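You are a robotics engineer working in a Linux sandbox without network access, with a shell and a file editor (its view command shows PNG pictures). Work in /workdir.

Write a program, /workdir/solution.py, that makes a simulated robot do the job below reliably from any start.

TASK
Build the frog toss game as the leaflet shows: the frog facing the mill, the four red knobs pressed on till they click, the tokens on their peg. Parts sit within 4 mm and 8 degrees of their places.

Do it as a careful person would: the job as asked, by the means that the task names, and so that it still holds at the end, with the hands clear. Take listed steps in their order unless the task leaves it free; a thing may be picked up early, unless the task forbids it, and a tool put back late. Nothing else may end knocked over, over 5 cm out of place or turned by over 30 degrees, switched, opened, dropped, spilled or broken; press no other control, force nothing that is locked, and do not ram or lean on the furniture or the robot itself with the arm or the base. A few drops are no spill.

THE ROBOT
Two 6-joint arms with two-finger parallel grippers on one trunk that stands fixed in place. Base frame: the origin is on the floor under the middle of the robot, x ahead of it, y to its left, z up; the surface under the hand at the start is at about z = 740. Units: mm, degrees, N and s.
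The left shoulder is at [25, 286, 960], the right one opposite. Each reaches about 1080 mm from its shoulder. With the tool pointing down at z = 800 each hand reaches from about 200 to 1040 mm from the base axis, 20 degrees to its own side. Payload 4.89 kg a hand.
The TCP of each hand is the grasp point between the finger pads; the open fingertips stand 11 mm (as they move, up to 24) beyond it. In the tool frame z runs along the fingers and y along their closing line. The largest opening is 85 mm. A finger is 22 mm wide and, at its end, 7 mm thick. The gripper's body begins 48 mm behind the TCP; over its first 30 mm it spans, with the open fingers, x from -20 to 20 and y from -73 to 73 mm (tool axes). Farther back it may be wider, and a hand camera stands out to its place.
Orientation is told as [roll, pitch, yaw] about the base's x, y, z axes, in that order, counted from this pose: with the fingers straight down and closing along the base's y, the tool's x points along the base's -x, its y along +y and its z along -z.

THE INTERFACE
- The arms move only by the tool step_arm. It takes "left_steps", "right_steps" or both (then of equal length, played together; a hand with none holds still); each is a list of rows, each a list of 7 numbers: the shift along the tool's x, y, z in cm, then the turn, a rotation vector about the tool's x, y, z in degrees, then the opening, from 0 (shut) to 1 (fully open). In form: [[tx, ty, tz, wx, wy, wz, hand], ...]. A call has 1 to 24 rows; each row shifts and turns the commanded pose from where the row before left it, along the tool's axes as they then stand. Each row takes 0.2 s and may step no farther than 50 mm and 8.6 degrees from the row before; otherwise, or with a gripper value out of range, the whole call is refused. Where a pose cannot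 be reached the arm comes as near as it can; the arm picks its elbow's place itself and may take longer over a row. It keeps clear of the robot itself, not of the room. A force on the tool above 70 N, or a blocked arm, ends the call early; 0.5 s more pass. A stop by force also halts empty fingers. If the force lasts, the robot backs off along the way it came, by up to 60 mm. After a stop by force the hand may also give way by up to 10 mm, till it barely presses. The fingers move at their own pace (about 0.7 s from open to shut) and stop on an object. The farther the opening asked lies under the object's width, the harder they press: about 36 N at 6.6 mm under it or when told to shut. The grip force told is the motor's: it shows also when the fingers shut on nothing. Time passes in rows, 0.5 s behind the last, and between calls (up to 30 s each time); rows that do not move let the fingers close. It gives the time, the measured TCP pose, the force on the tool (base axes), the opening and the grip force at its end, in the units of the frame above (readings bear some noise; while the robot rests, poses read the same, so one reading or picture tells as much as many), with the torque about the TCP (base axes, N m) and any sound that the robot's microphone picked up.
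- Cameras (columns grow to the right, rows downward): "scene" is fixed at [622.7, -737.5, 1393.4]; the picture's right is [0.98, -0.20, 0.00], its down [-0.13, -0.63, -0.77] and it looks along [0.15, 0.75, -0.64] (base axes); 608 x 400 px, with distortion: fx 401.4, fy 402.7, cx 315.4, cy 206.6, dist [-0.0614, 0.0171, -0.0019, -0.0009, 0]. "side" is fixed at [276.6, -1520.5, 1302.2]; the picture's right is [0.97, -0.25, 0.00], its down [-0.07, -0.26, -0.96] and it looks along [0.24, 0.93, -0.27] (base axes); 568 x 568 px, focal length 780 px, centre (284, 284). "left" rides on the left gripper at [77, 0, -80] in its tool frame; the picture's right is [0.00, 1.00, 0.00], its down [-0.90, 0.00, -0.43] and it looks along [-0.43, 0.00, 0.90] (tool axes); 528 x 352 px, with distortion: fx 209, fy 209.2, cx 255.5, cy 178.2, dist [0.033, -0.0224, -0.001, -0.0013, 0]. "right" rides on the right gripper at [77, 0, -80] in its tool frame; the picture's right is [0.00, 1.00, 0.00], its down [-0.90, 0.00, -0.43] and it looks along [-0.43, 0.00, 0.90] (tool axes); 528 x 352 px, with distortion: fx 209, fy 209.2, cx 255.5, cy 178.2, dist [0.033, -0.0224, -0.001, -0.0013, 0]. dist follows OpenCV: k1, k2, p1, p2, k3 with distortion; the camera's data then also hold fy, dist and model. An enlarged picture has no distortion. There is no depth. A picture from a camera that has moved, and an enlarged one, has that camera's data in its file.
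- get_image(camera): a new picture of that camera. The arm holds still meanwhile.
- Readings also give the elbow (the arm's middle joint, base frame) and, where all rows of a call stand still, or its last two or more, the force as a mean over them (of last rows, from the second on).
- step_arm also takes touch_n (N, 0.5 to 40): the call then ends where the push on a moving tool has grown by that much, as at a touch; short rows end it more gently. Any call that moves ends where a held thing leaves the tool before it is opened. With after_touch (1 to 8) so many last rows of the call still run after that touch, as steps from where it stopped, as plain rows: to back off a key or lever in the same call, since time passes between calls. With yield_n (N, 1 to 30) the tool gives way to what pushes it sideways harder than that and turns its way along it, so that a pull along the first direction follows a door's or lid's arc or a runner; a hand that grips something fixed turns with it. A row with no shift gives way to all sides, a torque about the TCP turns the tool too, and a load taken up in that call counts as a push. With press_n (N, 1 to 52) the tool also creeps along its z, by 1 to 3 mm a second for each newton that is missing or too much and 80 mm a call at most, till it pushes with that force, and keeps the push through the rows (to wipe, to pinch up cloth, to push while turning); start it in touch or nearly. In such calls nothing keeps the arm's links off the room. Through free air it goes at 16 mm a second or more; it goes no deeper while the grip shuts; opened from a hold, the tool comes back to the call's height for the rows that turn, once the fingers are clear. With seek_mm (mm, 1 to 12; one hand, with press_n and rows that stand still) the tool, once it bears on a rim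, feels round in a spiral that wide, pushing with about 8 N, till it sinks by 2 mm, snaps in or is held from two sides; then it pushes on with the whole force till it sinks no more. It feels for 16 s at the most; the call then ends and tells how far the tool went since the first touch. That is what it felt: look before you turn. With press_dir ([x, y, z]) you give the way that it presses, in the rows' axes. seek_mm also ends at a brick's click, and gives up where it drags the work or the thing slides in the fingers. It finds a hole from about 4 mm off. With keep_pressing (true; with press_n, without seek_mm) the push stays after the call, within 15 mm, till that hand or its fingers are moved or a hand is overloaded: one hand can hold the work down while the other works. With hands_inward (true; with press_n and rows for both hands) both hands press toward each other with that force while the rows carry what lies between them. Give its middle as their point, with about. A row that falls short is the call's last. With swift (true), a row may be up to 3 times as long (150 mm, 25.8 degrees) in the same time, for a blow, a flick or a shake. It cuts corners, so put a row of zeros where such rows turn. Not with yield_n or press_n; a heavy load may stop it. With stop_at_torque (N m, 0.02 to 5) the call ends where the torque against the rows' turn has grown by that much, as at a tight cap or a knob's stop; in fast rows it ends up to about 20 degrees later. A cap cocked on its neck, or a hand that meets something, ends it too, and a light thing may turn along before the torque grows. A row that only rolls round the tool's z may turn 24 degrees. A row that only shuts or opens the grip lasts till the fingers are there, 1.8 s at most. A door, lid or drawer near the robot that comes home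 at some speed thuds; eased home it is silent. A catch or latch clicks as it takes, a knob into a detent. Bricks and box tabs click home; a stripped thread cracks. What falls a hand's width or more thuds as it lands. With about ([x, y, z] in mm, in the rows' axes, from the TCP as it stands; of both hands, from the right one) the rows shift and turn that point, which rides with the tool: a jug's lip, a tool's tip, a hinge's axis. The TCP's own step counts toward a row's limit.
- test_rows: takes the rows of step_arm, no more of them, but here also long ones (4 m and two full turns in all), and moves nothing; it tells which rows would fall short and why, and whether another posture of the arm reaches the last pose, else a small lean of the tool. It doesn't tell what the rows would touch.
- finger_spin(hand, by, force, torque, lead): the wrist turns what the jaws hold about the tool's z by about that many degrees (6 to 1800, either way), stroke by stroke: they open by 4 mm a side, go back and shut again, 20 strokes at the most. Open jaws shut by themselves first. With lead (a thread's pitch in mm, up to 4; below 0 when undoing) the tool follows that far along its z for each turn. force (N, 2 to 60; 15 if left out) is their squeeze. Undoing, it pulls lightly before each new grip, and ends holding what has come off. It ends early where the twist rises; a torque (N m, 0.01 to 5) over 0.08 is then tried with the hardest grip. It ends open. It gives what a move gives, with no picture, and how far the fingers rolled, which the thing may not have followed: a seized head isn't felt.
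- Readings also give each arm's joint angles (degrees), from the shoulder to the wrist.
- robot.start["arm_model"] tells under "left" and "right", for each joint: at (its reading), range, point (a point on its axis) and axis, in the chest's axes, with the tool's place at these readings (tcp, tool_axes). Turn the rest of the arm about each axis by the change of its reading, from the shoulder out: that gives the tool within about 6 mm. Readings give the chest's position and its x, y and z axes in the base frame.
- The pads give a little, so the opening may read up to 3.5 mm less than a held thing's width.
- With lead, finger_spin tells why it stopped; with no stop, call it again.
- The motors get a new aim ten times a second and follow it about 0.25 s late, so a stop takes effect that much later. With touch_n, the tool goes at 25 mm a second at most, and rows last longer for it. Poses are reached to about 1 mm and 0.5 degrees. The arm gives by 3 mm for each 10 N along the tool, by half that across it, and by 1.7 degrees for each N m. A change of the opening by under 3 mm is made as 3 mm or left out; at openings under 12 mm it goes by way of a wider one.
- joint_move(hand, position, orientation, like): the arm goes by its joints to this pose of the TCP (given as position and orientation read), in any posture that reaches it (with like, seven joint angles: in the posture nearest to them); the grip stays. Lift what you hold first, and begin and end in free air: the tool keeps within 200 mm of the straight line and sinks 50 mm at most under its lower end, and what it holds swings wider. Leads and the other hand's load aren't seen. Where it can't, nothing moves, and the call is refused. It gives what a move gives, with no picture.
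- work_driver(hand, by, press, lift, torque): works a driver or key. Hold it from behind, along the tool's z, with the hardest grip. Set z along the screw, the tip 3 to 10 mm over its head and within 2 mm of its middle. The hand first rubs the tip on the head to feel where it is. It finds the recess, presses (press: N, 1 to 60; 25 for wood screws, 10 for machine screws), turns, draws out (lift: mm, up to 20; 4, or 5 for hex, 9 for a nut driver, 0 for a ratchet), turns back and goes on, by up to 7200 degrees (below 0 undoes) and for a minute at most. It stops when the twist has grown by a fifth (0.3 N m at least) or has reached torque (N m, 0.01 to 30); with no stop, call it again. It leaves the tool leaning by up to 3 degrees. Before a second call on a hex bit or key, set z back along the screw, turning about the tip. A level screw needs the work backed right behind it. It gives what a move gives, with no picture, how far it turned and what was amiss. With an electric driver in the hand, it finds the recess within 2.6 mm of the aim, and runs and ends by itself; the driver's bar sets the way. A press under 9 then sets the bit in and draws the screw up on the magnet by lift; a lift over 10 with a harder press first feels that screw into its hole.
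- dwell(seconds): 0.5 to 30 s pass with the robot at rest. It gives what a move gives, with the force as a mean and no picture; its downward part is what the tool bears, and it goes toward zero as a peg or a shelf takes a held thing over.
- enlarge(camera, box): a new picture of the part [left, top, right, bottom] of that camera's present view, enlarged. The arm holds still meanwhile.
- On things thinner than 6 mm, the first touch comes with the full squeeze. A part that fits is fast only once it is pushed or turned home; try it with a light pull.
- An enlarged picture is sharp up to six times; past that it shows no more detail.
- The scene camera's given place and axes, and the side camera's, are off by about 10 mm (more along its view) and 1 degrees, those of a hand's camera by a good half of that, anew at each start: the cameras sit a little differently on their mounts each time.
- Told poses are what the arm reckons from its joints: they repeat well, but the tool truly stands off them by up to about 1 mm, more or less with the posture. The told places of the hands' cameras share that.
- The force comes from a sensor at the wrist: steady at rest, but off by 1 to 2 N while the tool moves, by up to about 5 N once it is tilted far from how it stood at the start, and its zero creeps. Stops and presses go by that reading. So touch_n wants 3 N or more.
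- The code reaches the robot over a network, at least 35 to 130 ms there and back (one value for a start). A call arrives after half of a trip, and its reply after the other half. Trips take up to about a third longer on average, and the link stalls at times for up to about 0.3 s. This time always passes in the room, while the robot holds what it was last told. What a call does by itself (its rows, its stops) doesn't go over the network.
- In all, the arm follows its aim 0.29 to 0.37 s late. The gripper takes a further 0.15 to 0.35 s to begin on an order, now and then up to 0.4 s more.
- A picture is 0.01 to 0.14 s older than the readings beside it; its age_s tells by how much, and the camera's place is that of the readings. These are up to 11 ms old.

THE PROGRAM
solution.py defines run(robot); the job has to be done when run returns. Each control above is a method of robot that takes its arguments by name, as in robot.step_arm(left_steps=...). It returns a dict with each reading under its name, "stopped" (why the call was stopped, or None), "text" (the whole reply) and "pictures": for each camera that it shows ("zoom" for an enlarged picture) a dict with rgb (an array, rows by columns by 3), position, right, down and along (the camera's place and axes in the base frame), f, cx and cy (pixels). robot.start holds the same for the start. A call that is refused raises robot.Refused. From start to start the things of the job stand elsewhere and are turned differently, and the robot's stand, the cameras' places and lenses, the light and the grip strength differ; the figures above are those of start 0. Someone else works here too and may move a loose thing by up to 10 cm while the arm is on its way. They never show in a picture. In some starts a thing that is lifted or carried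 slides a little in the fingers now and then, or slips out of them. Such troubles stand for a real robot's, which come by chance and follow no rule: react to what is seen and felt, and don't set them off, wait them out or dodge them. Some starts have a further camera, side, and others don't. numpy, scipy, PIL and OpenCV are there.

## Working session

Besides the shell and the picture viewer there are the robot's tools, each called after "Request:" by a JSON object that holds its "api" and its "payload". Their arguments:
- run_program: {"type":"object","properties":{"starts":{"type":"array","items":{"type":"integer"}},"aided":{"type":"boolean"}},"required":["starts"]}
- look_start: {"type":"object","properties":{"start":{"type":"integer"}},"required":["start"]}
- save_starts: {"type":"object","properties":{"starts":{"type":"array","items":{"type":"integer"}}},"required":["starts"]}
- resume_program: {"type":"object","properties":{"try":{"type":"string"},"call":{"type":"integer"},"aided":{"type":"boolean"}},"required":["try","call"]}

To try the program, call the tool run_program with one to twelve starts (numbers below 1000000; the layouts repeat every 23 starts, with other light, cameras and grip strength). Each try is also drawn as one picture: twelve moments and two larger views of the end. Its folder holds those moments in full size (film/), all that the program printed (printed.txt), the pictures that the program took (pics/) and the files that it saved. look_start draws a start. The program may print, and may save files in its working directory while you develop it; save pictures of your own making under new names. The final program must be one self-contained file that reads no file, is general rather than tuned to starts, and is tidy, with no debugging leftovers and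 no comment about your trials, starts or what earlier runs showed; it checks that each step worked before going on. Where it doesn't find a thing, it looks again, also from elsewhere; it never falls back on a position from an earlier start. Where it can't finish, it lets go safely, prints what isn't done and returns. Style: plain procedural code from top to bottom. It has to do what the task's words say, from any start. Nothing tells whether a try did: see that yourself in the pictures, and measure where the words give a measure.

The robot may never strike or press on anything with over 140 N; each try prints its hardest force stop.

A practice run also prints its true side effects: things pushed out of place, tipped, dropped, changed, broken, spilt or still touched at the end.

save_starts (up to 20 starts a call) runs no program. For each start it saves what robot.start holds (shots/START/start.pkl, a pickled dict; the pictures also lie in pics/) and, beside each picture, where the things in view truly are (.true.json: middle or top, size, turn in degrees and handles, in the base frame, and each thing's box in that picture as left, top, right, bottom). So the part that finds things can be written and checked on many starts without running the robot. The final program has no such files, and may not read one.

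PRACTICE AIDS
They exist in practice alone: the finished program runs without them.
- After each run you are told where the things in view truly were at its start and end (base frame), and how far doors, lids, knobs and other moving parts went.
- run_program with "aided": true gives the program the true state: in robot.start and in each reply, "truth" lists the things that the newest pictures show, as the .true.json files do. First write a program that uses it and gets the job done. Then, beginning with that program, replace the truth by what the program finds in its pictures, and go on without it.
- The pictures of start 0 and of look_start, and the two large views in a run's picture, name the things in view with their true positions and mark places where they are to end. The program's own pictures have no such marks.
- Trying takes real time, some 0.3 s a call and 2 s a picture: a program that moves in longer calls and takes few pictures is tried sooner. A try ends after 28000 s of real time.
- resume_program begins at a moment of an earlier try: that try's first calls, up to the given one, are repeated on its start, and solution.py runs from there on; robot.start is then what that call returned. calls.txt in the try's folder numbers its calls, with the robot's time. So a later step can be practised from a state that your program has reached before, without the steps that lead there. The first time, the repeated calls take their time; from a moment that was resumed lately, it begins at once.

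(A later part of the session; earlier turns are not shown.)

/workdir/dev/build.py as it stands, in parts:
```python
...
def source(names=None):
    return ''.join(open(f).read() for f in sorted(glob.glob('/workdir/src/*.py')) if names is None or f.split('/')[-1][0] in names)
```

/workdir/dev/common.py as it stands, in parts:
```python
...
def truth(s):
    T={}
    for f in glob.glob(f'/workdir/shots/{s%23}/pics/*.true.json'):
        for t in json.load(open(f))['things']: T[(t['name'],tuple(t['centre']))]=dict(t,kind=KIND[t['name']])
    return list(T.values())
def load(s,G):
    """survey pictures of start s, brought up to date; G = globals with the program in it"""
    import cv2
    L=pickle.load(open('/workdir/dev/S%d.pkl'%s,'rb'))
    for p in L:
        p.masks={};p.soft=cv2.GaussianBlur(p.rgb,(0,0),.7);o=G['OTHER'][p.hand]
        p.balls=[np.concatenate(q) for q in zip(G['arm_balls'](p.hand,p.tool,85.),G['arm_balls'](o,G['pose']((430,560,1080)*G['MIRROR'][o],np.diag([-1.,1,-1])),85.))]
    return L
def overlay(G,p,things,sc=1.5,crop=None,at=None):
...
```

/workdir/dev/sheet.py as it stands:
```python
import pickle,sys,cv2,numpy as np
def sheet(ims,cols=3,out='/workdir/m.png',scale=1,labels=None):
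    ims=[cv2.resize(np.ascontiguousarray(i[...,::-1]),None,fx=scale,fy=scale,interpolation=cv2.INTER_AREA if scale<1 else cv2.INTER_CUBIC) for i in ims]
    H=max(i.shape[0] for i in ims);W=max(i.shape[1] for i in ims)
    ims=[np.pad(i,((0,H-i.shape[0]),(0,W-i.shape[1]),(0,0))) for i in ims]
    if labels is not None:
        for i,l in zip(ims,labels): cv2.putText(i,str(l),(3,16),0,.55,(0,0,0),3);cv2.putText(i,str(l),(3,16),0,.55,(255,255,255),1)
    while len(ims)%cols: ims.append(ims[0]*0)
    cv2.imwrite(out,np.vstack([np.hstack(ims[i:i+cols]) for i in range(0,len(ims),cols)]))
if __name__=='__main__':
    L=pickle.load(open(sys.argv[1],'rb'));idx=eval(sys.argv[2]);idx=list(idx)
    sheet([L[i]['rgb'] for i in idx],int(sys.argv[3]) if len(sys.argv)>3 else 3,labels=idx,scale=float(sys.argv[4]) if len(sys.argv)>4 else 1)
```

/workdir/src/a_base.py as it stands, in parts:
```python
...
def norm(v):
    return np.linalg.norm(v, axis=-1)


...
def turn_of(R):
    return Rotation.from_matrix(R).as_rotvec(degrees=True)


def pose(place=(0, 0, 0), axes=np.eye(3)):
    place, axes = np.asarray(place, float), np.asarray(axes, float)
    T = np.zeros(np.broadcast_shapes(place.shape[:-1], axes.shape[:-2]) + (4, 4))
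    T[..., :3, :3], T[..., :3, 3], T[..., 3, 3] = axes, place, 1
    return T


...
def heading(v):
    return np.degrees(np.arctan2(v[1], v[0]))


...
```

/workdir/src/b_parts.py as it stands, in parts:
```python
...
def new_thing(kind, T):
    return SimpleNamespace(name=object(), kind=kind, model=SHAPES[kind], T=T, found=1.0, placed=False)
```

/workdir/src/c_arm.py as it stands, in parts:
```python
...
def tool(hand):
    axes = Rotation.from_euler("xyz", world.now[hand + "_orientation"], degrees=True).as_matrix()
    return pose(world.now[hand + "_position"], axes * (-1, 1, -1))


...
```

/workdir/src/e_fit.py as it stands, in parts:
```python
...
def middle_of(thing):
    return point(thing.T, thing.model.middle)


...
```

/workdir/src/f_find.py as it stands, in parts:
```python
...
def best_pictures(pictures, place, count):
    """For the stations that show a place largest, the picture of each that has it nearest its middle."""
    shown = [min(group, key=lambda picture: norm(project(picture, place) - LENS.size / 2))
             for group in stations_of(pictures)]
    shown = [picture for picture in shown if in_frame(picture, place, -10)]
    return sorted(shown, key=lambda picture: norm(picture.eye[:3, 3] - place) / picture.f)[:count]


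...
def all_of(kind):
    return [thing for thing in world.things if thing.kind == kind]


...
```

```bash
cd /workdir; cat src/h_act.py; cat dev/sol_main.py dev/harness.py dev/build.py dev/log.sh dev/all.sh
```

```text
# ---------------------------------------------------------------- moving and looking

PARKED = {hand: pose((430, 560, 1080) * MIRROR[hand], np.diag([-1, 1, -1])) for hand in HANDS}


def note(*words):
    print("%6.0f" % world.now["time_s"], *words)


def carry_along():
    """Keeps held parts with their hands, and set parts with the game."""
    for hand, part in world.held.items():
        if part:
            part.T = tool(hand) @ part.grip
    for deck in all_of("deck"):
        if deck.placed:
            all_of("cabinet")[0].T = deck.T @ inv(deck.seat)
    for part in world.things:
        if part.placed:
            part.T = base_of(part.kind).T @ part.seat


def move(hand, path, **options):
    stopped = follow(hand, path, **options)
    carry_along()
    return stopped


def travel(hand, goal):
    path = route(hand, goal)
    if path is None and not world.held[OTHER[hand]] and route(OTHER[hand], PARKED[OTHER[hand]]) is not None:
        park(OTHER[hand])
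        path = route(hand, goal)
    if path is None:
        raise Trouble(f"the {hand} arm finds no clear way")
    stopped = move(hand, path)
    if stopped:
        raise Trouble(f"the {hand} arm was stopped: {stopped}")


def park(hand):
    if norm(tool(hand)[:3, 3] - PARKED[hand][:3, 3]) > 10:
        travel(hand, PARKED[hand])


def preview(hand, T):
    """What is known of the picture that a hand's camera would take from a tool pose."""
    balls = zip(arm_balls(hand, T, finger_gap(hand)), arm_balls(OTHER[hand], tool(OTHER[hand]), finger_gap(OTHER[hand])))
    return SimpleNamespace(eye=T @ world.mount[hand], f=LENS.f, centre=LENS.centre, rgb=np.empty(LENS.size[::-1]),
                           balls=[np.concatenate(part) for part in balls])


def look_at(hand, points, detail=2.6):
    """Pictures by a hand's camera that cover some points with about so many pixels to the mm."""
    view = preview(hand, tool(hand))
    pixels = project(view, points)
    low, high = (pixels.min(0) - 10).clip(0, LENS.size - 10), (pixels.max(0) + 10).clip(10, LENS.size)
    zoom = np.clip(detail * norm(points.mean(0) - view.eye[:3, 3]) / LENS.f, 1, 5)
    tiles = np.ceil((high - low) / LENS.size * zoom - 0.1).astype(int).clip(1)
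    size = (high - low) / tiles
    return [enlarge(hand, low + (tile + 0.5) * size, min((LENS.size / size).min(), 6)) for tile in grid(*map(range, tiles))]


def dots_of(thing):
    return carry(thing.T, thing.model.dots)


def insight(thing, picture):
    """How firmly the edges that a picture can show pin a thing down: an information matrix for its shift and turn."""
    points, stretches = outline(thing, picture)
    back = picture.eye[:3, 3] - points
    across = np.cross(unit(back), stretches)
    slopes = unit(across) * (200 / (norm(back) + 100))[:, None]
    rows = np.c_[slopes, np.cross(points - middle_of(thing), slopes) / thing.model.radius]
    return rows.T * norm(across) @ rows / thing.model.radius


def watch(hand, things, pictures=()):
    """Takes a hand's camera to where it adds the most to what some pictures show of things. Tells whether it got there."""
    thing = things[0]
    choices = grid(np.arange(0, 360, 20), (20, 38, 54, 68), np.array([150, 210, 290, 380]) + thing.model.radius, (0, -90, 90, 180))
    tools = np.array([station(middle_of(thing), *choice) for choice in choices])
    spare = posture(hand, tools).spare
    choices, tools, spare = choices[spare > 5], tools[spare > 5], spare[spare > 5]
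    clear = arm_room(hand, tools, finger_gap(hand), world.things, 30) > 22
    clear[clear] = arms_apart(hand, tools[clear], finger_gap(hand)) > 40
    nearest = {}
    for k in sorted(np.flatnonzero(clear), key=lambda k: choices[k, 2] + abs(choices[k, 3]) / 4 - min(spare[k], 30)):
        nearest.setdefault(tuple(choices[k, :2]), tools[k])
    known = [0.02 * np.eye(6) + sum(insight(thing, picture) for picture in pictures) for thing in things]

    def doubt(T):
        return sum(np.trace(inv(before + insight(thing, preview(hand, T)))) for thing, before in zip(things, known))

    for T in sorted(nearest.values(), key=doubt)[:8]:
        if route(hand, T) is not None:
            travel(hand, T)
            return True
    return False


SURVEY = [(880, 100, 0, 45, 560), (680, 440, 80, 35, 430), (620, 230, 140, 20, 330), (890, 150, 0, 15, 380),
          (830, 150, -75, 35, 430), (670, 40, -135, 30, 480), (620, 330, 0, 20, 290)]


def survey():
    """Pictures of the whole table from stations of both hands."""
    pictures = []
    for hand in HANDS:
        park(OTHER[hand])
        side = MIRROR[hand][1]
        for x, y, azimuth, tilt, distance in SURVEY:
            goal = station(np.array([x, side * y, TABLE]), side * azimuth, tilt, distance)
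            if route(hand, goal) is not None:
                travel(hand, goal)
                pictures += [enlarge(hand, middle, 2.8) for middle in grid((100, 260, 420), (62, 165))]
    return pictures


# ---------------------------------------------------------------- taking and setting down

RESTING = (np.eye(3), (2, 2, 0.5, 1, 1, 4))
DEPTHS = {"long divider": 42, "short divider": 42, "deck": 23, "knob": 11, "frog": 12, "back board": 11, "post": 11, "mill": 10,
          "bridge": 11, "token": 30}


def widest_opening(hand, T, width, things):
    """The opening, at most 24 mm more than a part's width, that leaves the fingers the most room at a pose."""
    openings = np.minimum(width + np.array([5, 8, 12, 17, 24]), 85)
    gaps = [min(arm_room(hand, np.array([T, shifted(T, Z * 14)]), opening, things).min(), (opening - width) / 2) for opening in openings]
    return openings[np.argmax(gaps)]


def check_hold(hand):
    part = world.held[hand]
    if finger_gap(hand) < part.width - 4.5:
        raise Trouble(f"the {part.kind} is not in the fingers")


def take(part, plan):
    hand, grasp = plan.hand, plan.source @ plan.grip
    park(OTHER[hand])
    world.opening[hand] = widest_opening(hand, grasp, plan.width, obstacles(part))
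    rise = max(dots_of(part)[:, 2].max() - grasp[2, 3] + 45, 45)
    travel(hand, shifted(grasp, Z * rise))
    before, pictures = part.T, look_at(hand, dots_of(part))
    found = fit([part], [RESTING], pictures, 2.5)[0]
    note("hover", part.kind, hand, "found %.2f" % found, delta(before, part.T, part), "open", world.opening[hand])
    grasp = part.T @ inv(before) @ grasp
    show(pictures, [part], "hover")
    go(hand, shifted(grasp, Z * (rise - 25)))
    stopped = lower(hand, grasp, 4, 5)
    note("down", stopped, delta(grasp, tool(hand)))
    if tool(hand)[2, 3] > grasp[2, 3] + 2.5:
        raise Trouble("the fingers met something")
    set_fingers(hand, 0)
    part.grip, part.width, world.held[hand] = inv(plan.grip), plan.width, part
    offset = (inv(tool(hand)) @ grasp)[:3, 3] * (1, 0, 1)
    part.grip = shifted(part.grip, offset) @ inv(plan.source) @ before
    note("shut gap %.1f" % finger_gap(hand), world.now[hand + "_wrist_force"])
    stopped = move(hand, sweep(hand, tool(hand), shifted(tool(hand), Z * 45)))
    check_hold(hand)


def let_go(hand):
    part = world.held[hand]
    set_fingers(hand, widest_opening(hand, tool(hand), part.width, obstacles(part)))
    world.held[hand] = None
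    move(hand, sweep(hand, tool(hand), shifted(tool(hand), Z * max(dots_of(part)[:, 2].max() - tool(hand)[2, 3] + 45, 45))))


def go(hand, T, **options):
    return move(hand, sweep(hand, tool(hand), T), **options)


def lower(hand, T, step, force=4):
    """Goes straight to a pose, so many mm a row, till something is touched. Tells whether it was."""
    count = int(norm(T[:3, 3] - tool(hand)[:3, 3]) / step + 1)
    return bool(move(hand, pose(np.linspace(world.aim[hand][:3, 3], T[:3, 3], count + 1)[1:], T[:3, :3]), touch_n=force))


def look_with_both(part, base):
    """Pictures by both cameras of a part and of what it goes onto."""
    near = np.vstack([dots_of(part), dots_of(part) - Z * 20])
    if part.model.radius > 70:
        return [picture for hand in HANDS for picture in look_at(hand, np.vstack([near, dots_of(base)]))]
    return [picture for hand in HANDS for picture in look_at(hand, near) + look_at(hand, dots_of(base), 1.2)]


def measure(hand, base):
    """Looks how the held part sits in the fingers and where its base stands."""
    part, T = world.held[hand], tool(hand)
    pictures, before, results = look_with_both(part, base), (part.T, base.T), []
    pinch = point(T, Z * (fingertip(part.width) - 8))
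    for pitch in (0, -5, 5, -12, 12, -22, 22):
        part.T, base.T = turned_about(before[0], T[:3, 1] * pitch, pinch), before[1]
        for reach in (6, 3, 1.5):
            found = fit([part, base], [(T[:3, :3], (1.5, 0.4, 1.5, 0.7, 4, 0.7)), STANDING], pictures, reach)
        results.append((found[0] - 0.03 * bool(pitch), found, part.T, base.T))
        if max(result[0] for result in results) > 0.66:
            break
    _, found, part.T, base.T = max(results, key=lambda result: result[0])
    part.grip = inv(T) @ part.T
    carry_along()
    note("look", found.round(2), len(results), "part", delta(before[0], part.T, part, T), "base", delta(before[1], base.T, base))
    show(pictures, [part, base], "over")


def foot_offset(part, T):
    """How far the foot of a part lies from where it would at another pose: sideways at the most, and upward at the most."""
    foot = part.model.corners[part.model.corners[:, 2] < part.model.low[2] + 2.1]
    offsets = carry(part.T, foot) - carry(T, foot)
    return norm(offsets[:, :2]).max(), offsets[:, 2].max()


def nearest_like(part, T):
    """Of the poses in which a part looks as it does at T, the one that is turned least from its own."""
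    poses = T @ SYMMETRIES[part.kind]
    return poses[np.einsum("nij,ij->n", poses[:, :3, :3], part.T[:3, :3]).argmax()]


def line_up(hand, T):
    """Brings the held part to a pose. The arm's steps are coarse, so it comes up to it anew till it is close."""
    part = world.held[hand]
    goal = T @ inv(part.grip)
    go(hand, goal)
    for count in range(8):
        if norm((part.T - T)[:2, 3]) < 0.2 + 0.03 * count:
            break
        move(hand, [shifted(goal, (2, 2, 2)), goal])


def set_in(hand, seat):
    part = world.held[hand]
    base, depth = base_of(part.kind), DEPTHS[part.kind] - (seat[2, 3] - 16 if part.kind == "token" else 0)

    def above(height):
        return shifted(base.T @ seat, Z * height)

    travel(hand, above(depth + 14) @ inv(part.grip))
    note("watch", watch(OTHER[hand], [part, base], [preview(hand, tool(hand))]), tool(OTHER[hand])[:3, 3])
    measure(hand, base)
    for attempt in range(6):
        for _ in range(3):
            go(hand, above(depth + 5) @ inv(part.grip))
            before = part.T, base.T
            measure(hand, base)
            if foot_offset(part, base.T @ inv(before[1]) @ before[0])[0] < 0.6:
                break
        line_up(hand, above(depth + 2))
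        note("lined", delta(above(depth + 2), part.T), "foot %.2f" % foot_offset(part, above(0))[0])
        touched = lower(hand, above(depth - 5) @ inv(part.grip), 1)
        note("entry", touched, delta(above(depth), part.T), world.now[hand + "_wrist_force"])
        if not touched and part.model.radius > 70:
            measure(hand, base)
            touched = foot_offset(part, above(depth - 5))[1] > 2.5
        if touched and attempt % 2 and 'divider' not in part.kind:
            move(hand, [tool(hand)], press_n=10, seek_mm=2, press_dir=(-tool(hand)[2, :3]).tolist())
            note("seek", delta(above(depth), part.T), remarks())
            touched = part.T[2, 3] > above(depth - 3)[2, 3]
        if not touched:
            touched = lower(hand, shifted(world.aim[hand], Z * (above(-1)[2, 3] - part.T[2, 3])), 1.5, 6)
            note("down", touched, delta(above(0), part.T), world.now[hand + "_wrist_force"])
            measure(hand, base)
            if foot_offset(part, above(0))[1] < (8 if part.kind == "knob" else 2.5):
                break
        go(hand, shifted(tool(hand), Z * (above(depth + 5)[2, 3] - dots_of(part)[:, 2].min() + part.model.low[2])))
    else:
        raise Trouble(f"the {part.kind} does not go in")
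    let_go(hand)
    pictures = look_with_both(part, base)
    found = fit([part, base], [(np.eye(3), (1, 1, 3, 3, 3, 3)), STANDING], pictures, 2.5)
    note("set", part.kind, "attempt", attempt, found, delta(base.T @ seat, part.T, part, base.T))
    show(pictures, [part, base], "set")
    if part.kind == "knob":
        press(hand, part, seat)
    part.placed, part.seat = True, seat
    carry_along()


def press(hand, knob, seat):
    base = base_of("knob")
    top = point(base.T @ seat, Z * 25)
    world.opening[hand] = 0
    tools = pose(top, (ANY_TURN @ spun(180, Y))[:, :3, :3]) @ pose(-Z * fingertip(0))
    goal = tools[(posture(hand, tools).spare - 0.1 * norm(turn_of(tools[:, :3, :3] @ tool(hand)[:3, :3].T))).argmax()]
    travel(hand, shifted(goal, Z * 25))
    go(hand, shifted(goal, Z * 12))
    lower(hand, shifted(goal, -Z * 3), 2)
    note("knob touch", delta(goal, tool(hand)), world.now[hand + "_wrist_force"])
    for force in (15, 30, 50):
        move(hand, [tool(hand)] * 4, press_n=force)
        note("pressed", force, delta(goal, tool(hand)), world.now[hand + "_wrist_force"], remarks())
    go(hand, shifted(goal, Z * 25))
    note("up", delta(shifted(goal, Z * 25), tool(hand)))
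    pictures = look_with_both(knob, base)
    found = fit([knob, base], [(np.eye(3), (1, 1, 3, 3, 3, 3)), STANDING], pictures, 4)
    note("knob", found, delta(base.T @ seat, knob.T, knob))
    show(pictures, [knob, base], "knob")
import sys; sys.path.insert(0,'/workdir/dev')
import build; exec(build.source('abcdefgh')); exec(open('/workdir/dev/harness.py').read())
RESUME='014_start27/ck100.pkl'
def run(robot):
    if RESUME: restore(robot,RESUME)
    else:
        vars(world).update(robot=Counted(robot),now=robot.start,opening={h:85. for h in HANDS},mount={h:CAMERA for h in HANDS},things=[],held={h:None for h in HANDS},logs=[],notes=[])
        pictures=survey();calibrate(pictures);find_everything(pictures);print({k:missing(k) for k in COUNTS if missing(k)})
    for kind in list(SEATS)[:4]:
        for part in all_of(kind):
            if part.placed: continue
            checkpoint(kind);base=base_of(kind)
            seats=[S for S in SEATS[kind] if not any(t.placed and norm(t.seat[:3,3]-S[:3,3]+0)<7-.5+(kind!='token')*20 for t in all_of(kind))]
            if kind=='deck': seats=[min(seats,key=lambda S:norm(point(base.T@S,(0,88,0))-middle_of(all_of('back board')[0])))]
            if kind=='token': seats=seats[:1]
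            plan=plan_move(part,np.vstack([base.T@S@SYMMETRIES[kind] for S in seats]))
            if not plan: print('no plan',kind);continue
            part.T=plan.source
            note('plan',kind,plan.hand,'cost %.1f tilts %.0f %.0f'%(plan.cost,angle((plan.source@plan.grip)[:3,2],-Z),angle((plan.target@plan.grip)[:3,2],-Z)))
            take(part,plan);set_in(plan.hand,inv(base.T)@plan.target)
    checkpoint('end')
# dev helpers, executed in the program's namespace
import pickle,os,time
np.set_printoptions(suppress=True,precision=2,linewidth=200)
def delta(A,B,thing=None,frame=None):
    c=thing.model.middle if thing else np.zeros(3);R=np.eye(3) if frame is None else frame[:3,:3]
    return '[%5.2f %5.2f %5.2f |%5.2f %5.2f %5.2f]'%(*((point(B,c)-point(A,c))@R),*(turn_of(B[:3,:3]@A[:3,:3].T)@R))
SHOWN=[0]
def show(pictures,things,label):
    SHOWN[0]+=1
    P=[{k:(cv2.imencode('.jpg',v[...,::-1],[cv2.IMWRITE_JPEG_QUALITY,96,cv2.IMWRITE_JPEG_SAMPLING_FACTOR,cv2.IMWRITE_JPEG_SAMPLING_FACTOR_444])[1] if k=='rgb' else v) for k,v in vars(p).items() if k not in('soft','masks')} for p in pictures]
    W=list(world.things)+[t for t in things if not any(t is u for u in world.things)]
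    pickle.dump((P,[{k:v for k,v in vars(t).items() if k not in('model','name')} for t in W],[[i for i,u in enumerate(W) if u is t][0] for t in things],label),open('v%03d.pkl'%SHOWN[0],'wb'))
    print('         (v%d: %d)'%(SHOWN[0],len(P)))
class Counted:
    def __init__(s,robot,n=0): s.r=robot;s.n=n;s.start=robot.start;s.Refused=robot.Refused
    def __getattr__(s,k):
        def f(**a):
            s.n+=1;r=getattr(s.r,k)(**a)
            for l in r['text'].split('\n'):
                if 'sound' in l.lower() or 'heard' in l.lower(): print('   SOUND',s.n,l)
            return r
        return f
def checkpoint(label=''):
    T=[{k:v for k,v in vars(t).items() if k not in('model','name')} for t in world.things]
    held={h:[i for i,t in enumerate(world.things) if t is p] for h,p in world.held.items()}
    rest={k:v for k,v in vars(world).items() if k not in('robot','now','things','held','log','logs','notes','pictures')}
    pickle.dump((T,held,rest,world.robot.n),open('ck%d.pkl'%world.robot.n,'wb'));print('--- call',world.robot.n,label,'cpu %.0f'%time.process_time())
def restore(robot,f):
    T,held,rest,n=pickle.load(open('/workdir/runs/'+f,'rb'));vars(world).update(rest);world.things=[]
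    for d in T:
        t=new_thing(d['kind'],d['T']);vars(t).update(d);world.things.append(t)
    world.held={h:world.things[i[0]] if i else None for h,i in held.items()};world.robot=Counted(robot,n);world.now=robot.start;world.logs=[];world.notes=[]
    if not hasattr(world,'aim'): world.aim={h:tool(h) for h in HANDS}
def remarks():
    return ' / '.join(l for l in world.now['text'].split('\n') if not l.startswith(('left_','right_','chest','time_s','left joints','right joints')))
import sys,glob
def source(names=None):
    return ''.join(open(f).read() for f in sorted(glob.glob('/workdir/src/*.py')) if names is None or f.split('/')[-1][0] in names)
#!/bin/bash
# log.sh [run prefix] : compact log
d=$(ls -d /workdir/runs/$1* | tail -1); echo $d; sed -z 's/\n *(v\([0-9]*\): [0-9]*)/ v\1/g' $d/printed.txt | sed 's/  */ /g; s/\([ [|-]\)0\./\1./g' | cut -c1-${2:-170}
export OMP_NUM_THREADS=1 OPENBLAS_NUM_THREADS=1
python d7.py "(36,37,38,39,40,42,44,45,48,57,23)" > o1.txt 2>&1 &
python d7.py "range(24,35)" > o2.txt 2>&1; wait; cat o1.txt o2.txt | cut -c1-170 | sed 's/    */ /g'
```

View /workdir/start0/pics/000_scene.png

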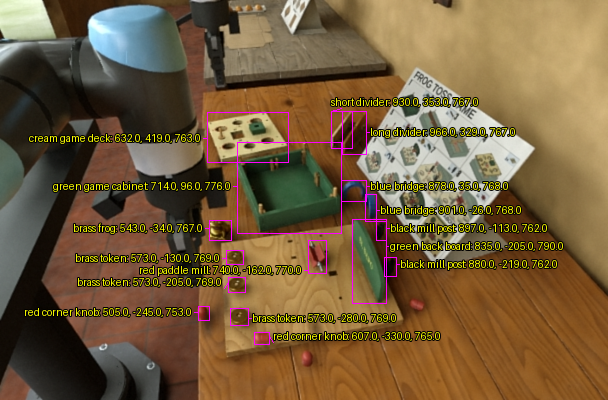

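```bash
cd /workdir/dev; cat d7.py p1.py v.py common.py; ls ../runs | tr '\n' ' '; time bash all.sh
```

```text
from common import *
import build; exec(build.source('abcdef'))
V=len(sys.argv)>2
for s in eval(sys.argv[1]):
    L=load(s,globals());TR=truth(s);world.things=[];world.logs=[];world.notes=[];t0=time.time()
    find_everything(L)
    print('start',s,'L%d'%(s%23),'%.0fs'%(time.time()-t0),'missing',[k for k in COUNTS if missing(k)]+[k for k in('leaflet','tray') if not all_of(k)],'weakest',sorted((round(float(max(r[1] for r in l)),2),t.kind) for p,t,l in world.logs if t)[:2],'rejected',sum(t is None for p,t,l in world.logs),max([round(float(r[1]),2) for p,t,l in world.logs if t is None for r in l],default=0))
    if V: print(world.notes)
    for t in world.things:
        c=[q for q in TR if q['kind']==t.kind]
        if not c: continue
        q=min(c,key=lambda q:norm(middle_of(t)-q['centre']));d=norm(middle_of(t)-q['centre']);tilt=angle(t.T[:3,2],Z);P=carry(t.T,t.model.corners)
        bad=(d>2 or (abs(tilt-q['tilt'])>4 and t.kind!='mill')) and not(t.kind=='knob' and d>15)
        if V or bad: print('    %-12s'%t.kind,middle_of(t).round(1),'d %.1f tilt %.0f/%s yaw %.0f/%s low %.1f'%(d,tilt,q['tilt'],heading(t.T[:3,0]),q['yaw'],P[:,2].min()),'<<<' if bad else '')
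    for place,t,log in world.logs:
        if V: print('      try',place,t and t.kind,[(r[3].kind[0],round(float(r[1]),2),round(float(r[2]),2)) for r in log])
    pickle.dump([(t.kind,t.T) for t in world.things],open('W%d.pkl'%s,'wb'))
from common import *
import build; exec(build.source('abcdefg'))
print({k:len(grips(k).T) for k in PINCHES})
for s in eval(sys.argv[1]):
    world.things=[new_thing(*w) for w in pickle.load(open('W%d.pkl'%s,'rb'))];t0=time.time();out=[]
    for kind in SEATS:
        seats=list(SEATS[kind])
        if kind=='deck':
            c=base_of(kind);seats=[min(seats,key=lambda S:norm(point(c.T@S,(0,88,0))-middle_of(all_of('back board')[0])))]
        for part in all_of(kind):
            opts=seats[:1] if kind=='token' else seats
            T=np.vstack([base_of(kind).T@S@SYMMETRIES[kind] for S in opts])
            p=plan_move(part,T)
            if p is None:
                pk=[pick_costs(h,part)[0].min() for h in HANDS]
                out.append('%s:NONE(pick %.1f %.1f at %s tilt %.0f)'%(kind,*pk,middle_of(part).round()[:2],angle(part.T[:3,2],Z)));k=0
            else:
                k=int(np.argmin([norm((base_of(kind).T@S)[:3,3]-p.target[:3,3]) for S in opts]))
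                out.append('%s%s%.0f/%.0f:%.1f'%(kind[:2],p.hand[0].upper(),angle((p.source@p.grip)[:3,2],-Z),angle((p.target@p.grip)[:3,2],-Z),p.cost))
            part.T=base_of(kind).T@seats.pop(k)
    print('L%d'%(s%23),'%.0fs'%(time.time()-t0),' '.join(out),flush=True)
"""v.py RUN n[:i,j] ... : overlays of saved looks"""
import sys,glob;sys.path.insert(0,'/workdir/dev')
from common import *
import build;exec(build.source())
def look(run,n):
    P,W,idx,label=pickle.load(open(glob.glob('/workdir/runs/%s*/v%03d.pkl'%(run,n))[0],'rb'))
    world.things=[]
    for d in W:
        t=new_thing(d['kind'],d['T']);vars(t).update(d);world.things.append(t)
    pics=[]
    for d in P:
        p=SimpleNamespace(**d);p.rgb=np.ascontiguousarray(cv2.imdecode(p.rgb,1)[...,::-1]);p.soft=cv2.GaussianBlur(p.rgb,(0,0),.7);p.masks={};pics.append(p)
    return pics,[world.things[i] for i in idx],label
def draw(p,things,sc=1.):
    im=cv2.resize(p.rgb,None,fx=sc,fy=sc,interpolation=cv2.INTER_CUBIC)
    for t,c in zip(things,[(0,255,255),(255,0,255),(0,255,0)]*9):
        for u in (project(p,outline(t,p)[0])+.5)*sc-.5: cv2.circle(im,(int(u[0]*16),int(u[1]*16)),9,c,-1,cv2.LINE_AA,4)
    return im
def resid(p,things,sc=1.5,reach=1.5):
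    im=cv2.resize(p.rgb,None,fx=sc,fy=sc,interpolation=cv2.INTER_CUBIC)
    for t in things:
        P,S=outline(t,p)
        if len(P)<5: continue
        T=edge_terms(p,P,S,crowding(p,P,S),reach);u=project(p,P);n=unit(project(p,P+S/10)-u)[:,::-1]*(1,-1)
        for a,b,c in zip(u,u+T[:,:1]*n,T[:,1]):
            A,B=[tuple((((q+.5)*sc-.5)*16).astype(int)) for q in (a,b)]
            if c>.3: cv2.line(im,A,B,(255,0,0),1,cv2.LINE_AA,4)
            cv2.circle(im,A,12,(0,255,255) if c>.3 else (255,0,255),-1,cv2.LINE_AA,4)
    return im
if __name__=='__main__':
    ims=[];L=[];sc=1.;raw=False;res=False
    for a in sys.argv[2:]:
        if a[0]=='x': sc=float(a[1:]);continue
        if a=='res': res=True;continue
        if a=='raw': raw=True;continue
        n,_,sel=a.partition(':');pics,things,label=look(sys.argv[1],int(n))
        for i in (map(int,sel.split(',')) if sel else range(len(pics))):
            if res:
                keep=[t.T for t in things]
                for r in(3,1.5): fit(things,[(np.eye(3),(3,)*6)]*len(things),[pics[i]],r)
            ims.append((resid if res else draw)(pics[i],[] if raw else things,max(sc,1)))
            if res:
                for t,T in zip(things,keep): t.T=T
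            pass;L.append('%s:%d %s %s %s'%(n,i,label,pics[i].hand,things[0].kind if things else ''))
    sheet(ims,min(len(ims),int(3.01/sc)),labels=L,scale=min(sc,1))
import sys,time,pickle,glob,json; sys.path.insert(0,'/workdir/dev')
import numpy as np
from sheet import sheet
np.set_printoptions(suppress=True,precision=2,linewidth=170)
KIND={'green game cabinet':'cabinet','long divider':'long divider','short divider':'short divider','cream game deck':'deck','green back board':'back board','brass frog':'frog','black mill post':'post','blue bridge':'bridge','red paddle mill':'mill','brass token':'token','red corner knob':'knob'}
def truth(s):
    T={}
    for f in glob.glob(f'/workdir/shots/{s%23}/pics/*.true.json'):
        for t in json.load(open(f))['things']: T[(t['name'],tuple(t['centre']))]=dict(t,kind=KIND[t['name']])
    return list(T.values())
def load(s,G):
    """survey pictures of start s, brought up to date; G = globals with the program in it"""
    import cv2
    L=pickle.load(open('/workdir/dev/S%d.pkl'%s,'rb'))
    for p in L:
        p.masks={};p.soft=cv2.GaussianBlur(p.rgb,(0,0),.7);o=G['OTHER'][p.hand]
        p.balls=[np.concatenate(q) for q in zip(G['arm_balls'](p.hand,p.tool,85.),G['arm_balls'](o,G['pose']((430,560,1080)*G['MIRROR'][o],np.diag([-1.,1,-1])),85.))]
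    return L
def overlay(G,p,things,sc=1.5,crop=None,at=None):
    import cv2
    im=cv2.resize(p.rgb,None,fx=sc,fy=sc,interpolation=cv2.INTER_CUBIC)
    for t in things:
        for u in (G['project'](p,G['outline'](t,p)[0])+.5)*sc-.5: cv2.circle(im,(int(u[0]*16),int(u[1]*16)),9,(0,255,255),-1,cv2.LINE_AA,4)
    if crop:
        u=((G['project'](p,G['middle_of'](things[0]) if at is None else at)+.5)*sc).astype(int);x=max(0,u[0]-crop//2);y=max(0,u[1]-crop//2);im=im[y:y+crop,x:x+crop]
    return im
003_start3 004_start3 005_start3 006_start3 007_start21 008_start4 009_start4 010_start13 011_start23 011_start24 011_start25 011_start26 011_start27 011_start28 011_start29 011_start30 011_start31 011_start32 011_start33 011_start34 012_start36 012_start37 012_start38 012_start39 012_start40 012_start42 012_start44 012_start45 012_start48 012_start57 014_start27 015_start27 016_start27 017_start27 018_start27 019_start27 020_start27 start 36 L13 23s missing [] weakest [(0.52, 'frog'), (0.67, 'mill')] rejected 0 0
 frog [670.3  70.6 756.4] d 2.1 tilt 135/135 yaw 54/54.0 low 735.2 <<<
start 37 L14 23s missing [] weakest [(0.45, 'frog'), (0.65, 'post')] rejected 0 0
 knob [ 796.6 -458.7  751.6] d 2.3 tilt 1/0 yaw 81/-74.0 low 739.0 <<<
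 knob [ 849.8 -367.2  763.7] d 2.6 tilt 87/88 yaw 163/70.0 low 754.1 <<<
start 38 L15 36s missing ['token'] weakest [(0.59, 'frog'), (0.66, 'mill')] rejected 11 0.38
start 39 L16 22s missing [] weakest [(0.62, 'frog'), (0.74, 'post')] rejected 0 0
 mill [1006.5 -274.8  752.2] d 2.0 tilt 90/0 yaw -63/117.0 low 738.5 <<<
 post [ 903.4 -379.1  760.4] d 3.0 tilt 1/0 yaw -143/37.0 low 738.3 <<<
start 40 L17 24s missing [] weakest [(0.48, 'frog'), (0.5, 'knob')] rejected 1 0
 mill [ 510.8 -196.8  752. ] d 2.3 tilt 91/0 yaw 85/85.0 low 738.2 <<<
 post [ 779.7 -278. 745.5] d 2.8 tilt 90/90 yaw 176/-4.0 low 737.3 <<<
start 42 L19 24s missing [] weakest [(0.47, 'post'), (0.59, 'frog')] rejected 0 0
 post [579.1 332.6 751.7] d 411.5 tilt 96/0 yaw -65/42.0 low 739.7 <<<
start 44 L21 21s missing [] weakest [(0.43, 'mill'), (0.61, 'frog')] rejected 0 0
start 45 L22 22s missing [] weakest [(0.49, 'frog'), (0.66, 'post')] rejected 0 0
start 48 L2 23s missing [] weakest [(0.53, 'frog'), (0.6, 'post')] rejected 0 0
start 57 L11 20s missing [] weakest [(0.59, 'frog'), (0.72, 'post')] rejected 0 0
start 23 L0 15s missing [] weakest [(0.58, 'frog'), (0.61, 'post')] rejected 0 0
start 24 L1 21s missing [] weakest [(0.48, 'frog'), (0.64, 'post')] rejected 1 0
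start 25 L2 22s missing [] weakest [(0.52, 'frog'), (0.64, 'post')] rejected 0 0
 post [1068.9 -104.1  761.4] d 2.2 tilt 0/0 yaw -137/42.0 low 739.3 <<<
start 26 L3 19s missing [] weakest [(0.5, 'frog'), (0.68, 'mill')] rejected 0 0
 knob [ 751.1 -431.3  751.6] d 2.2 tilt 2/0 yaw 64/-40.0 low 738.8 <<<
start 27 L4 20s missing [] weakest [(0.54, 'frog'), (0.57, 'post')] rejected 1 0
start 28 L5 21s missing [] weakest [(0.54, 'frog'), (0.65, 'mill')] rejected 1 0
 knob [790.7 -17.3 748.8] d 0.5 tilt 93/88 yaw -2/11.0 low 739.2 <<<
start 29 L6 22s missing [] weakest [(0.52, 'frog'), (0.73, 'post')] rejected 2 0
start 30 L7 21s missing [] weakest [(0.53, 'frog'), (0.59, 'post')] rejected 1 0
start 31 L8 21s missing [] weakest [(0.57, 'frog'), (0.68, 'post')] rejected 1 0.34
start 32 L9 21s missing [] weakest [(0.6, 'frog'), (0.67, 'post')] rejected 1 0
start 33 L10 20s missing [] weakest [(0.5, 'frog'), (0.61, 'post')] rejected 0 0
 deck [652.6 412.7 763. ] d 2.1 tilt 0/0 yaw -80/-80.0 low 740.0 <<<
 short divider [854.2 409.3 767. ] d 2.1 tilt 0/0 yaw -95/-95.0 low 747.9 <<<
 knob [875.4  42.7 752.1] d 2.1 tilt 2/0 yaw 149/46.0 low 739.3 <<<
 knob [ 677.1 -403.3  748. ] d 1.6 tilt 84/88 yaw -45/133.0 low 737.7 <<<
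start 34 L11 23s missing [] weakest [(0.56, 'frog'), (0.58, 'post')] rejected 0 0
real	4m14.382s
user	8m4.705s
sys	0m1.923s
```

```bash
cd /workdir/dev; export OMP_NUM_THREADS=1; (python d7.py "(38,)" v | cut -c1-200 | grep -v "^      try.*None \[\]" | head -50) > o1.txt & python d7.py "(42,)" v | cut -c1-220 | grep -E "try|post|start" > o2.txt; wait; grep -E "start|token|tray|board" o1.txt; cat o2.txt
```

```text
start 38 L15 33s missing ['token'] weakest [(0.59, 'frog'), (0.66, 'mill')] rejected 11 0.38
[('cabinet', [0.76, 0.76]), ('deck', [0.94]), ('tray', [0.74, 0.75]), ('full rack', [0.56, 0.56, 0.56, 0.51, 0.35, 0.42, 0.34, 0.4, 0.3, 0.31, 0.33, 0.32]), ('leaflet', [0.9, 0.9, 0.9])]
    back board   [ 884.5 -155.2  790.5] d 0.7 tilt 0/0 yaw -90/-90.0 low 744.9 
      try [883. -78. 817.] back board [('b', 0.98, 0.89)]
start 42 L19 22s missing [] weakest [(0.47, 'post'), (0.59, 'frog')] rejected 0 0
    post         [ 565.1 -240.8  760.8] d 1.5 tilt 0/0 yaw -3/-3.0 low 738.8 
    post         [579.1 332.6 751.7] d 411.5 tilt 96/0 yaw -65/42.0 low 739.7 <<<
      try [778. -57. 775.] frog [('f', 0.59, 0.93), ('f', 0.39, 0.92), ('f', 0.39, 0.91), ('f', 0.46, 0.91), ('f', 0.41, 0.91)]
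      try [ 796. -117.  769.] knob [('k', 0.79, 1.04), ('k', 0.56, 1.02), ('k', 0.79, 1.0), ('k', 0.56, 0.99), ('k', 0.55, 0.98)]
      try [ 676. -141.  763.] knob [('k', 0.89, 1.1), ('k', 0.89, 1.08), ('k', 0.49, 1.08), ('k', 0.89, 1.06), ('k', 0.49, 1.05)]
      try [ 832. -192.  769.] knob [('k', 0.84, 0.99), ('k', 0.84, 0.99), ('k', 0.61, 0.98), ('k', 0.61, 0.98), ('k', 0.83, 0.97)]
      try [976. 132. 781.] knob [('k', 0.69, 0.38), ('k', 0.43, 0.38), ('k', 0.61, 0.38), ('k', 0.51, 0.38), ('k', 0.64, 0.38)]
      try [ 637. -240.  763.] mill [('m', 0.68, 1.18), ('m', 0.28, 1.16), ('m', 0.68, 1.11), ('m', 0.27, 1.1), ('m', 0.29, 1.08)]
      try [ 778. -237.  775.] bridge [('b', 0.87, 0.76)]
      try [877. 222. 787.] bridge [('b', 0.83, 0.92)]
      try [ 565. -240.  775.] post [('p', 0.66, 0.71), ('p', 0.47, 0.66), ('p', 0.66, 0.66), ('p', 0.68, 0.66), ('p', 0.66, 0.66)]
      try [589. 339. 751.] post [('p', 0.47, 0.67), ('p', 0.42, 0.67), ('p', 0.44, 0.65)]
```

```bash
cd /workdir/dev; cat > t3.py <<'E'
from common import *
import build; exec(build.source('abcdef'))
L=load(42,globals());world.things=[new_thing(*w) for w in pickle.load(open('W42.pkl','rb'))]
t=all_of('post')[1];ims=[overlay(globals(),p,[t],1.5,240) for p in best_pictures(L,middle_of(t),4)]
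print([q['centre'] for q in truth(42) if q['kind']=='post'])
L=load(38,globals());world.things=[new_thing(*w) for w in pickle.load(open('W38.pkl','rb'))]
print([(t.kind,t.T[:3,3].round(),round(heading(t.T[:3,0]))) for t in world.things if t.kind in('tray','token')],[q['centre'] for q in truth(38) if q['kind']=='token'])
t=all_of('tray')[0];ims+=[overlay(globals(),p,[t],1,240) for p in best_pictures(L,middle_of(t),4)]
sheet(ims,4)
E
OMP_NUM_THREADS=1 python t3.py
```

```text
[[505.0, -72.0, 762.0], [566.0, -241.0, 762.0]]
[('tray', array([ 624., -155.,  740.]), 90)] [[623.0, -80.0, 769.0], [623.0, -155.0, 769.0], [623.0, -230.0, 769.0]]
```

View /workdir/m.png

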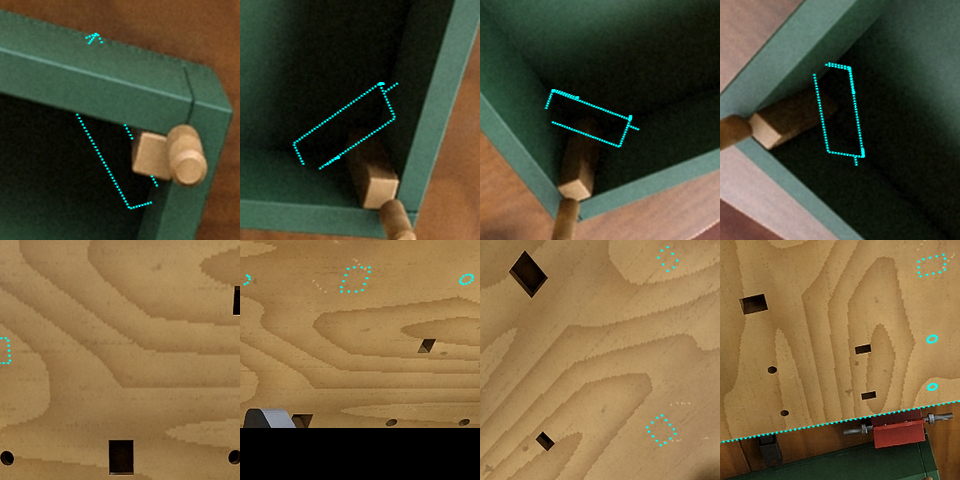

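```bash
cd /workdir/dev; cat > t4.py <<'E'
from common import *
import build; exec(build.source('abc'))
out=set()
for f in sorted(glob.glob('/workdir/shots/*/start.pkl')):
    s=pickle.load(open(f,'rb'));world.now=s
    for h in HANDS:
        p=s['pictures'][h];C=inv(tool(h))@pose(p['position'],np.c_[p['right'],p['down'],p['along']]);D=inv(CAMERA)@C
        out.add((p['rgb'].shape,round(p['f']/5)*5,round(p['cx']/10)*10,round(p['cy']/10)*10,tuple(D[:3,3].round(0)+0.),round(float(norm(turn_of(D[:3,:3]))),1),tuple(s['chest position'])[2]))
print(len(glob.glob('/workdir/shots/*/start.pkl')));[print(o) for o in sorted(out)]
E
python t4.py | sed 's/np.float64//g'; grep -h "^left_wrist\|heard\|stopped" -r ../runs/020_start27/calls.txt | head -3; head -c 600 ../runs/020_start27/calls.txt
```

```text
29
((352, 528, 3), 210, 260, 180, ((-1.0), (-1.0), (1.0)), 0.1, 960.0)
((352, 528, 3), 210, 260, 180, ((-1.0), (0.0), (1.0)), 0.1, 959.9)
((352, 528, 3), 210, 260, 180, ((0.0), (-1.0), (0.0)), 0.1, 959.9)
((352, 528, 3), 210, 260, 180, ((0.0), (-1.0), (0.0)), 0.1, 960.0)
((352, 528, 3), 210, 260, 180, ((0.0), (-1.0), (0.0)), 0.1, 960.1)
((352, 528, 3), 210, 260, 180, ((0.0), (-1.0), (0.0)), 0.2, 960.0)
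((352, 528, 3), 210, 260, 180, ((0.0), (-1.0), (1.0)), 0.0, 960.0)
((352, 528, 3), 210, 260, 180, ((0.0), (-1.0), (1.0)), 0.1, 959.9)
((352, 528, 3), 210, 260, 180, ((0.0), (-1.0), (1.0)), 0.1, 960.0)
((352, 528, 3), 210, 260, 180, ((0.0), (-1.0), (1.0)), 0.1, 960.1)
((352, 528, 3), 210, 260, 180, ((0.0), (-1.0), (1.0)), 0.1, 960.2)
((352, 528, 3), 210, 260, 180, ((0.0), (0.0), (0.0)), 0.0, 959.8)
((352, 528, 3), 210, 260, 180, ((0.0), (0.0), (0.0)), 0.1, 959.8)
((352, 528, 3), 210, 260, 180, ((0.0), (0.0), (0.0)), 0.1, 960.0)
((352, 528, 3), 210, 260, 180, ((0.0), (0.0), (0.0)), 0.1, 960.1)
((352, 528, 3), 210, 260, 180, ((0.0), (0.0), (1.0)), 0.0, 959.8)
((352, 528, 3), 210, 260, 180, ((0.0), (0.0), (1.0)), 0.0, 959.9)
((352, 528, 3), 210, 260, 180, ((0.0), (0.0), (1.0)), 0.0, 960.0)
((352, 528, 3), 210, 260, 180, ((0.0), (0.0), (1.0)), 0.1, 959.8)
((352, 528, 3), 210, 260, 180, ((0.0), (0.0), (1.0)), 0.1, 959.9)
((352, 528, 3), 210, 260, 180, ((0.0), (0.0), (1.0)), 0.1, 960.0)
((352, 528, 3), 210, 260, 180, ((0.0), (0.0), (1.0)), 0.1, 960.1)
((352, 528, 3), 210, 260, 180, ((0.0), (0.0), (1.0)), 0.1, 960.2)
((352, 528, 3), 210, 260, 180, ((0.0), (0.0), (2.0)), 0.0, 960.1)
((352, 528, 3), 210, 260, 180, ((0.0), (0.0), (2.0)), 0.1, 960.0)
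((352, 528, 3), 210, 260, 180, ((0.0), (0.0), (2.0)), 0.1, 960.1)
((352, 528, 3), 210, 260, 180, ((0.0), (0.0), (2.0)), 0.1, 960.2)
((352, 528, 3), 210, 260, 180, ((0.0), (1.0), (1.0)), 0.1, 959.9)
((352, 528, 3), 210, 260, 180, ((1.0), (-1.0), (1.0)), 0.2, 960.0)
((352, 528, 3), 210, 260, 180, ((1.0), (0.0), (0.0)), 0.1, 959.9)
((352, 528, 3), 210, 260, 180, ((1.0), (0.0), (1.0)), 0.1, 960.1)
((352, 528, 3), 210, 260, 180, ((1.0), (0.0), (1.0)), 0.2, 959.9)
1 3.0 s step_arm
2 5.1 s step_arm
3 5.2 s enlarge
4 5.4 s enlarge
5 5.5 s enlarge
6 5.6 s enlarge
7 5.8 s enlarge
8 5.9 s enlarge
9 9.3 s step_arm
10 9.4 s enlarge
11 9.5 s enlarge
12 9.7 s enlarge
13 9.8 s enlarge
14 9.9 s enlarge
15 10.0 s enlarge
16 12.8 s step_arm
17 12.9 s enlarge
18 13.0 s enlarge
19 13.2 s enlarge
20 13.3 s enlarge
21 13.4 s enlarge
22 13.5 s enlarge
23 18.3 s step_arm
24 18.4 s enlarge
25 18.6 s enlarge
26 18.7 s enlarge
27 18.8 s enlarge
28 18.9 s enlarge
29 19.1 s enlarge
30 22.3 s step_arm
31 22.4 s enlarge
32 22.5 s enlarge
33 22.7 s enlarge
34 22.8 s enlarge
35 22
```

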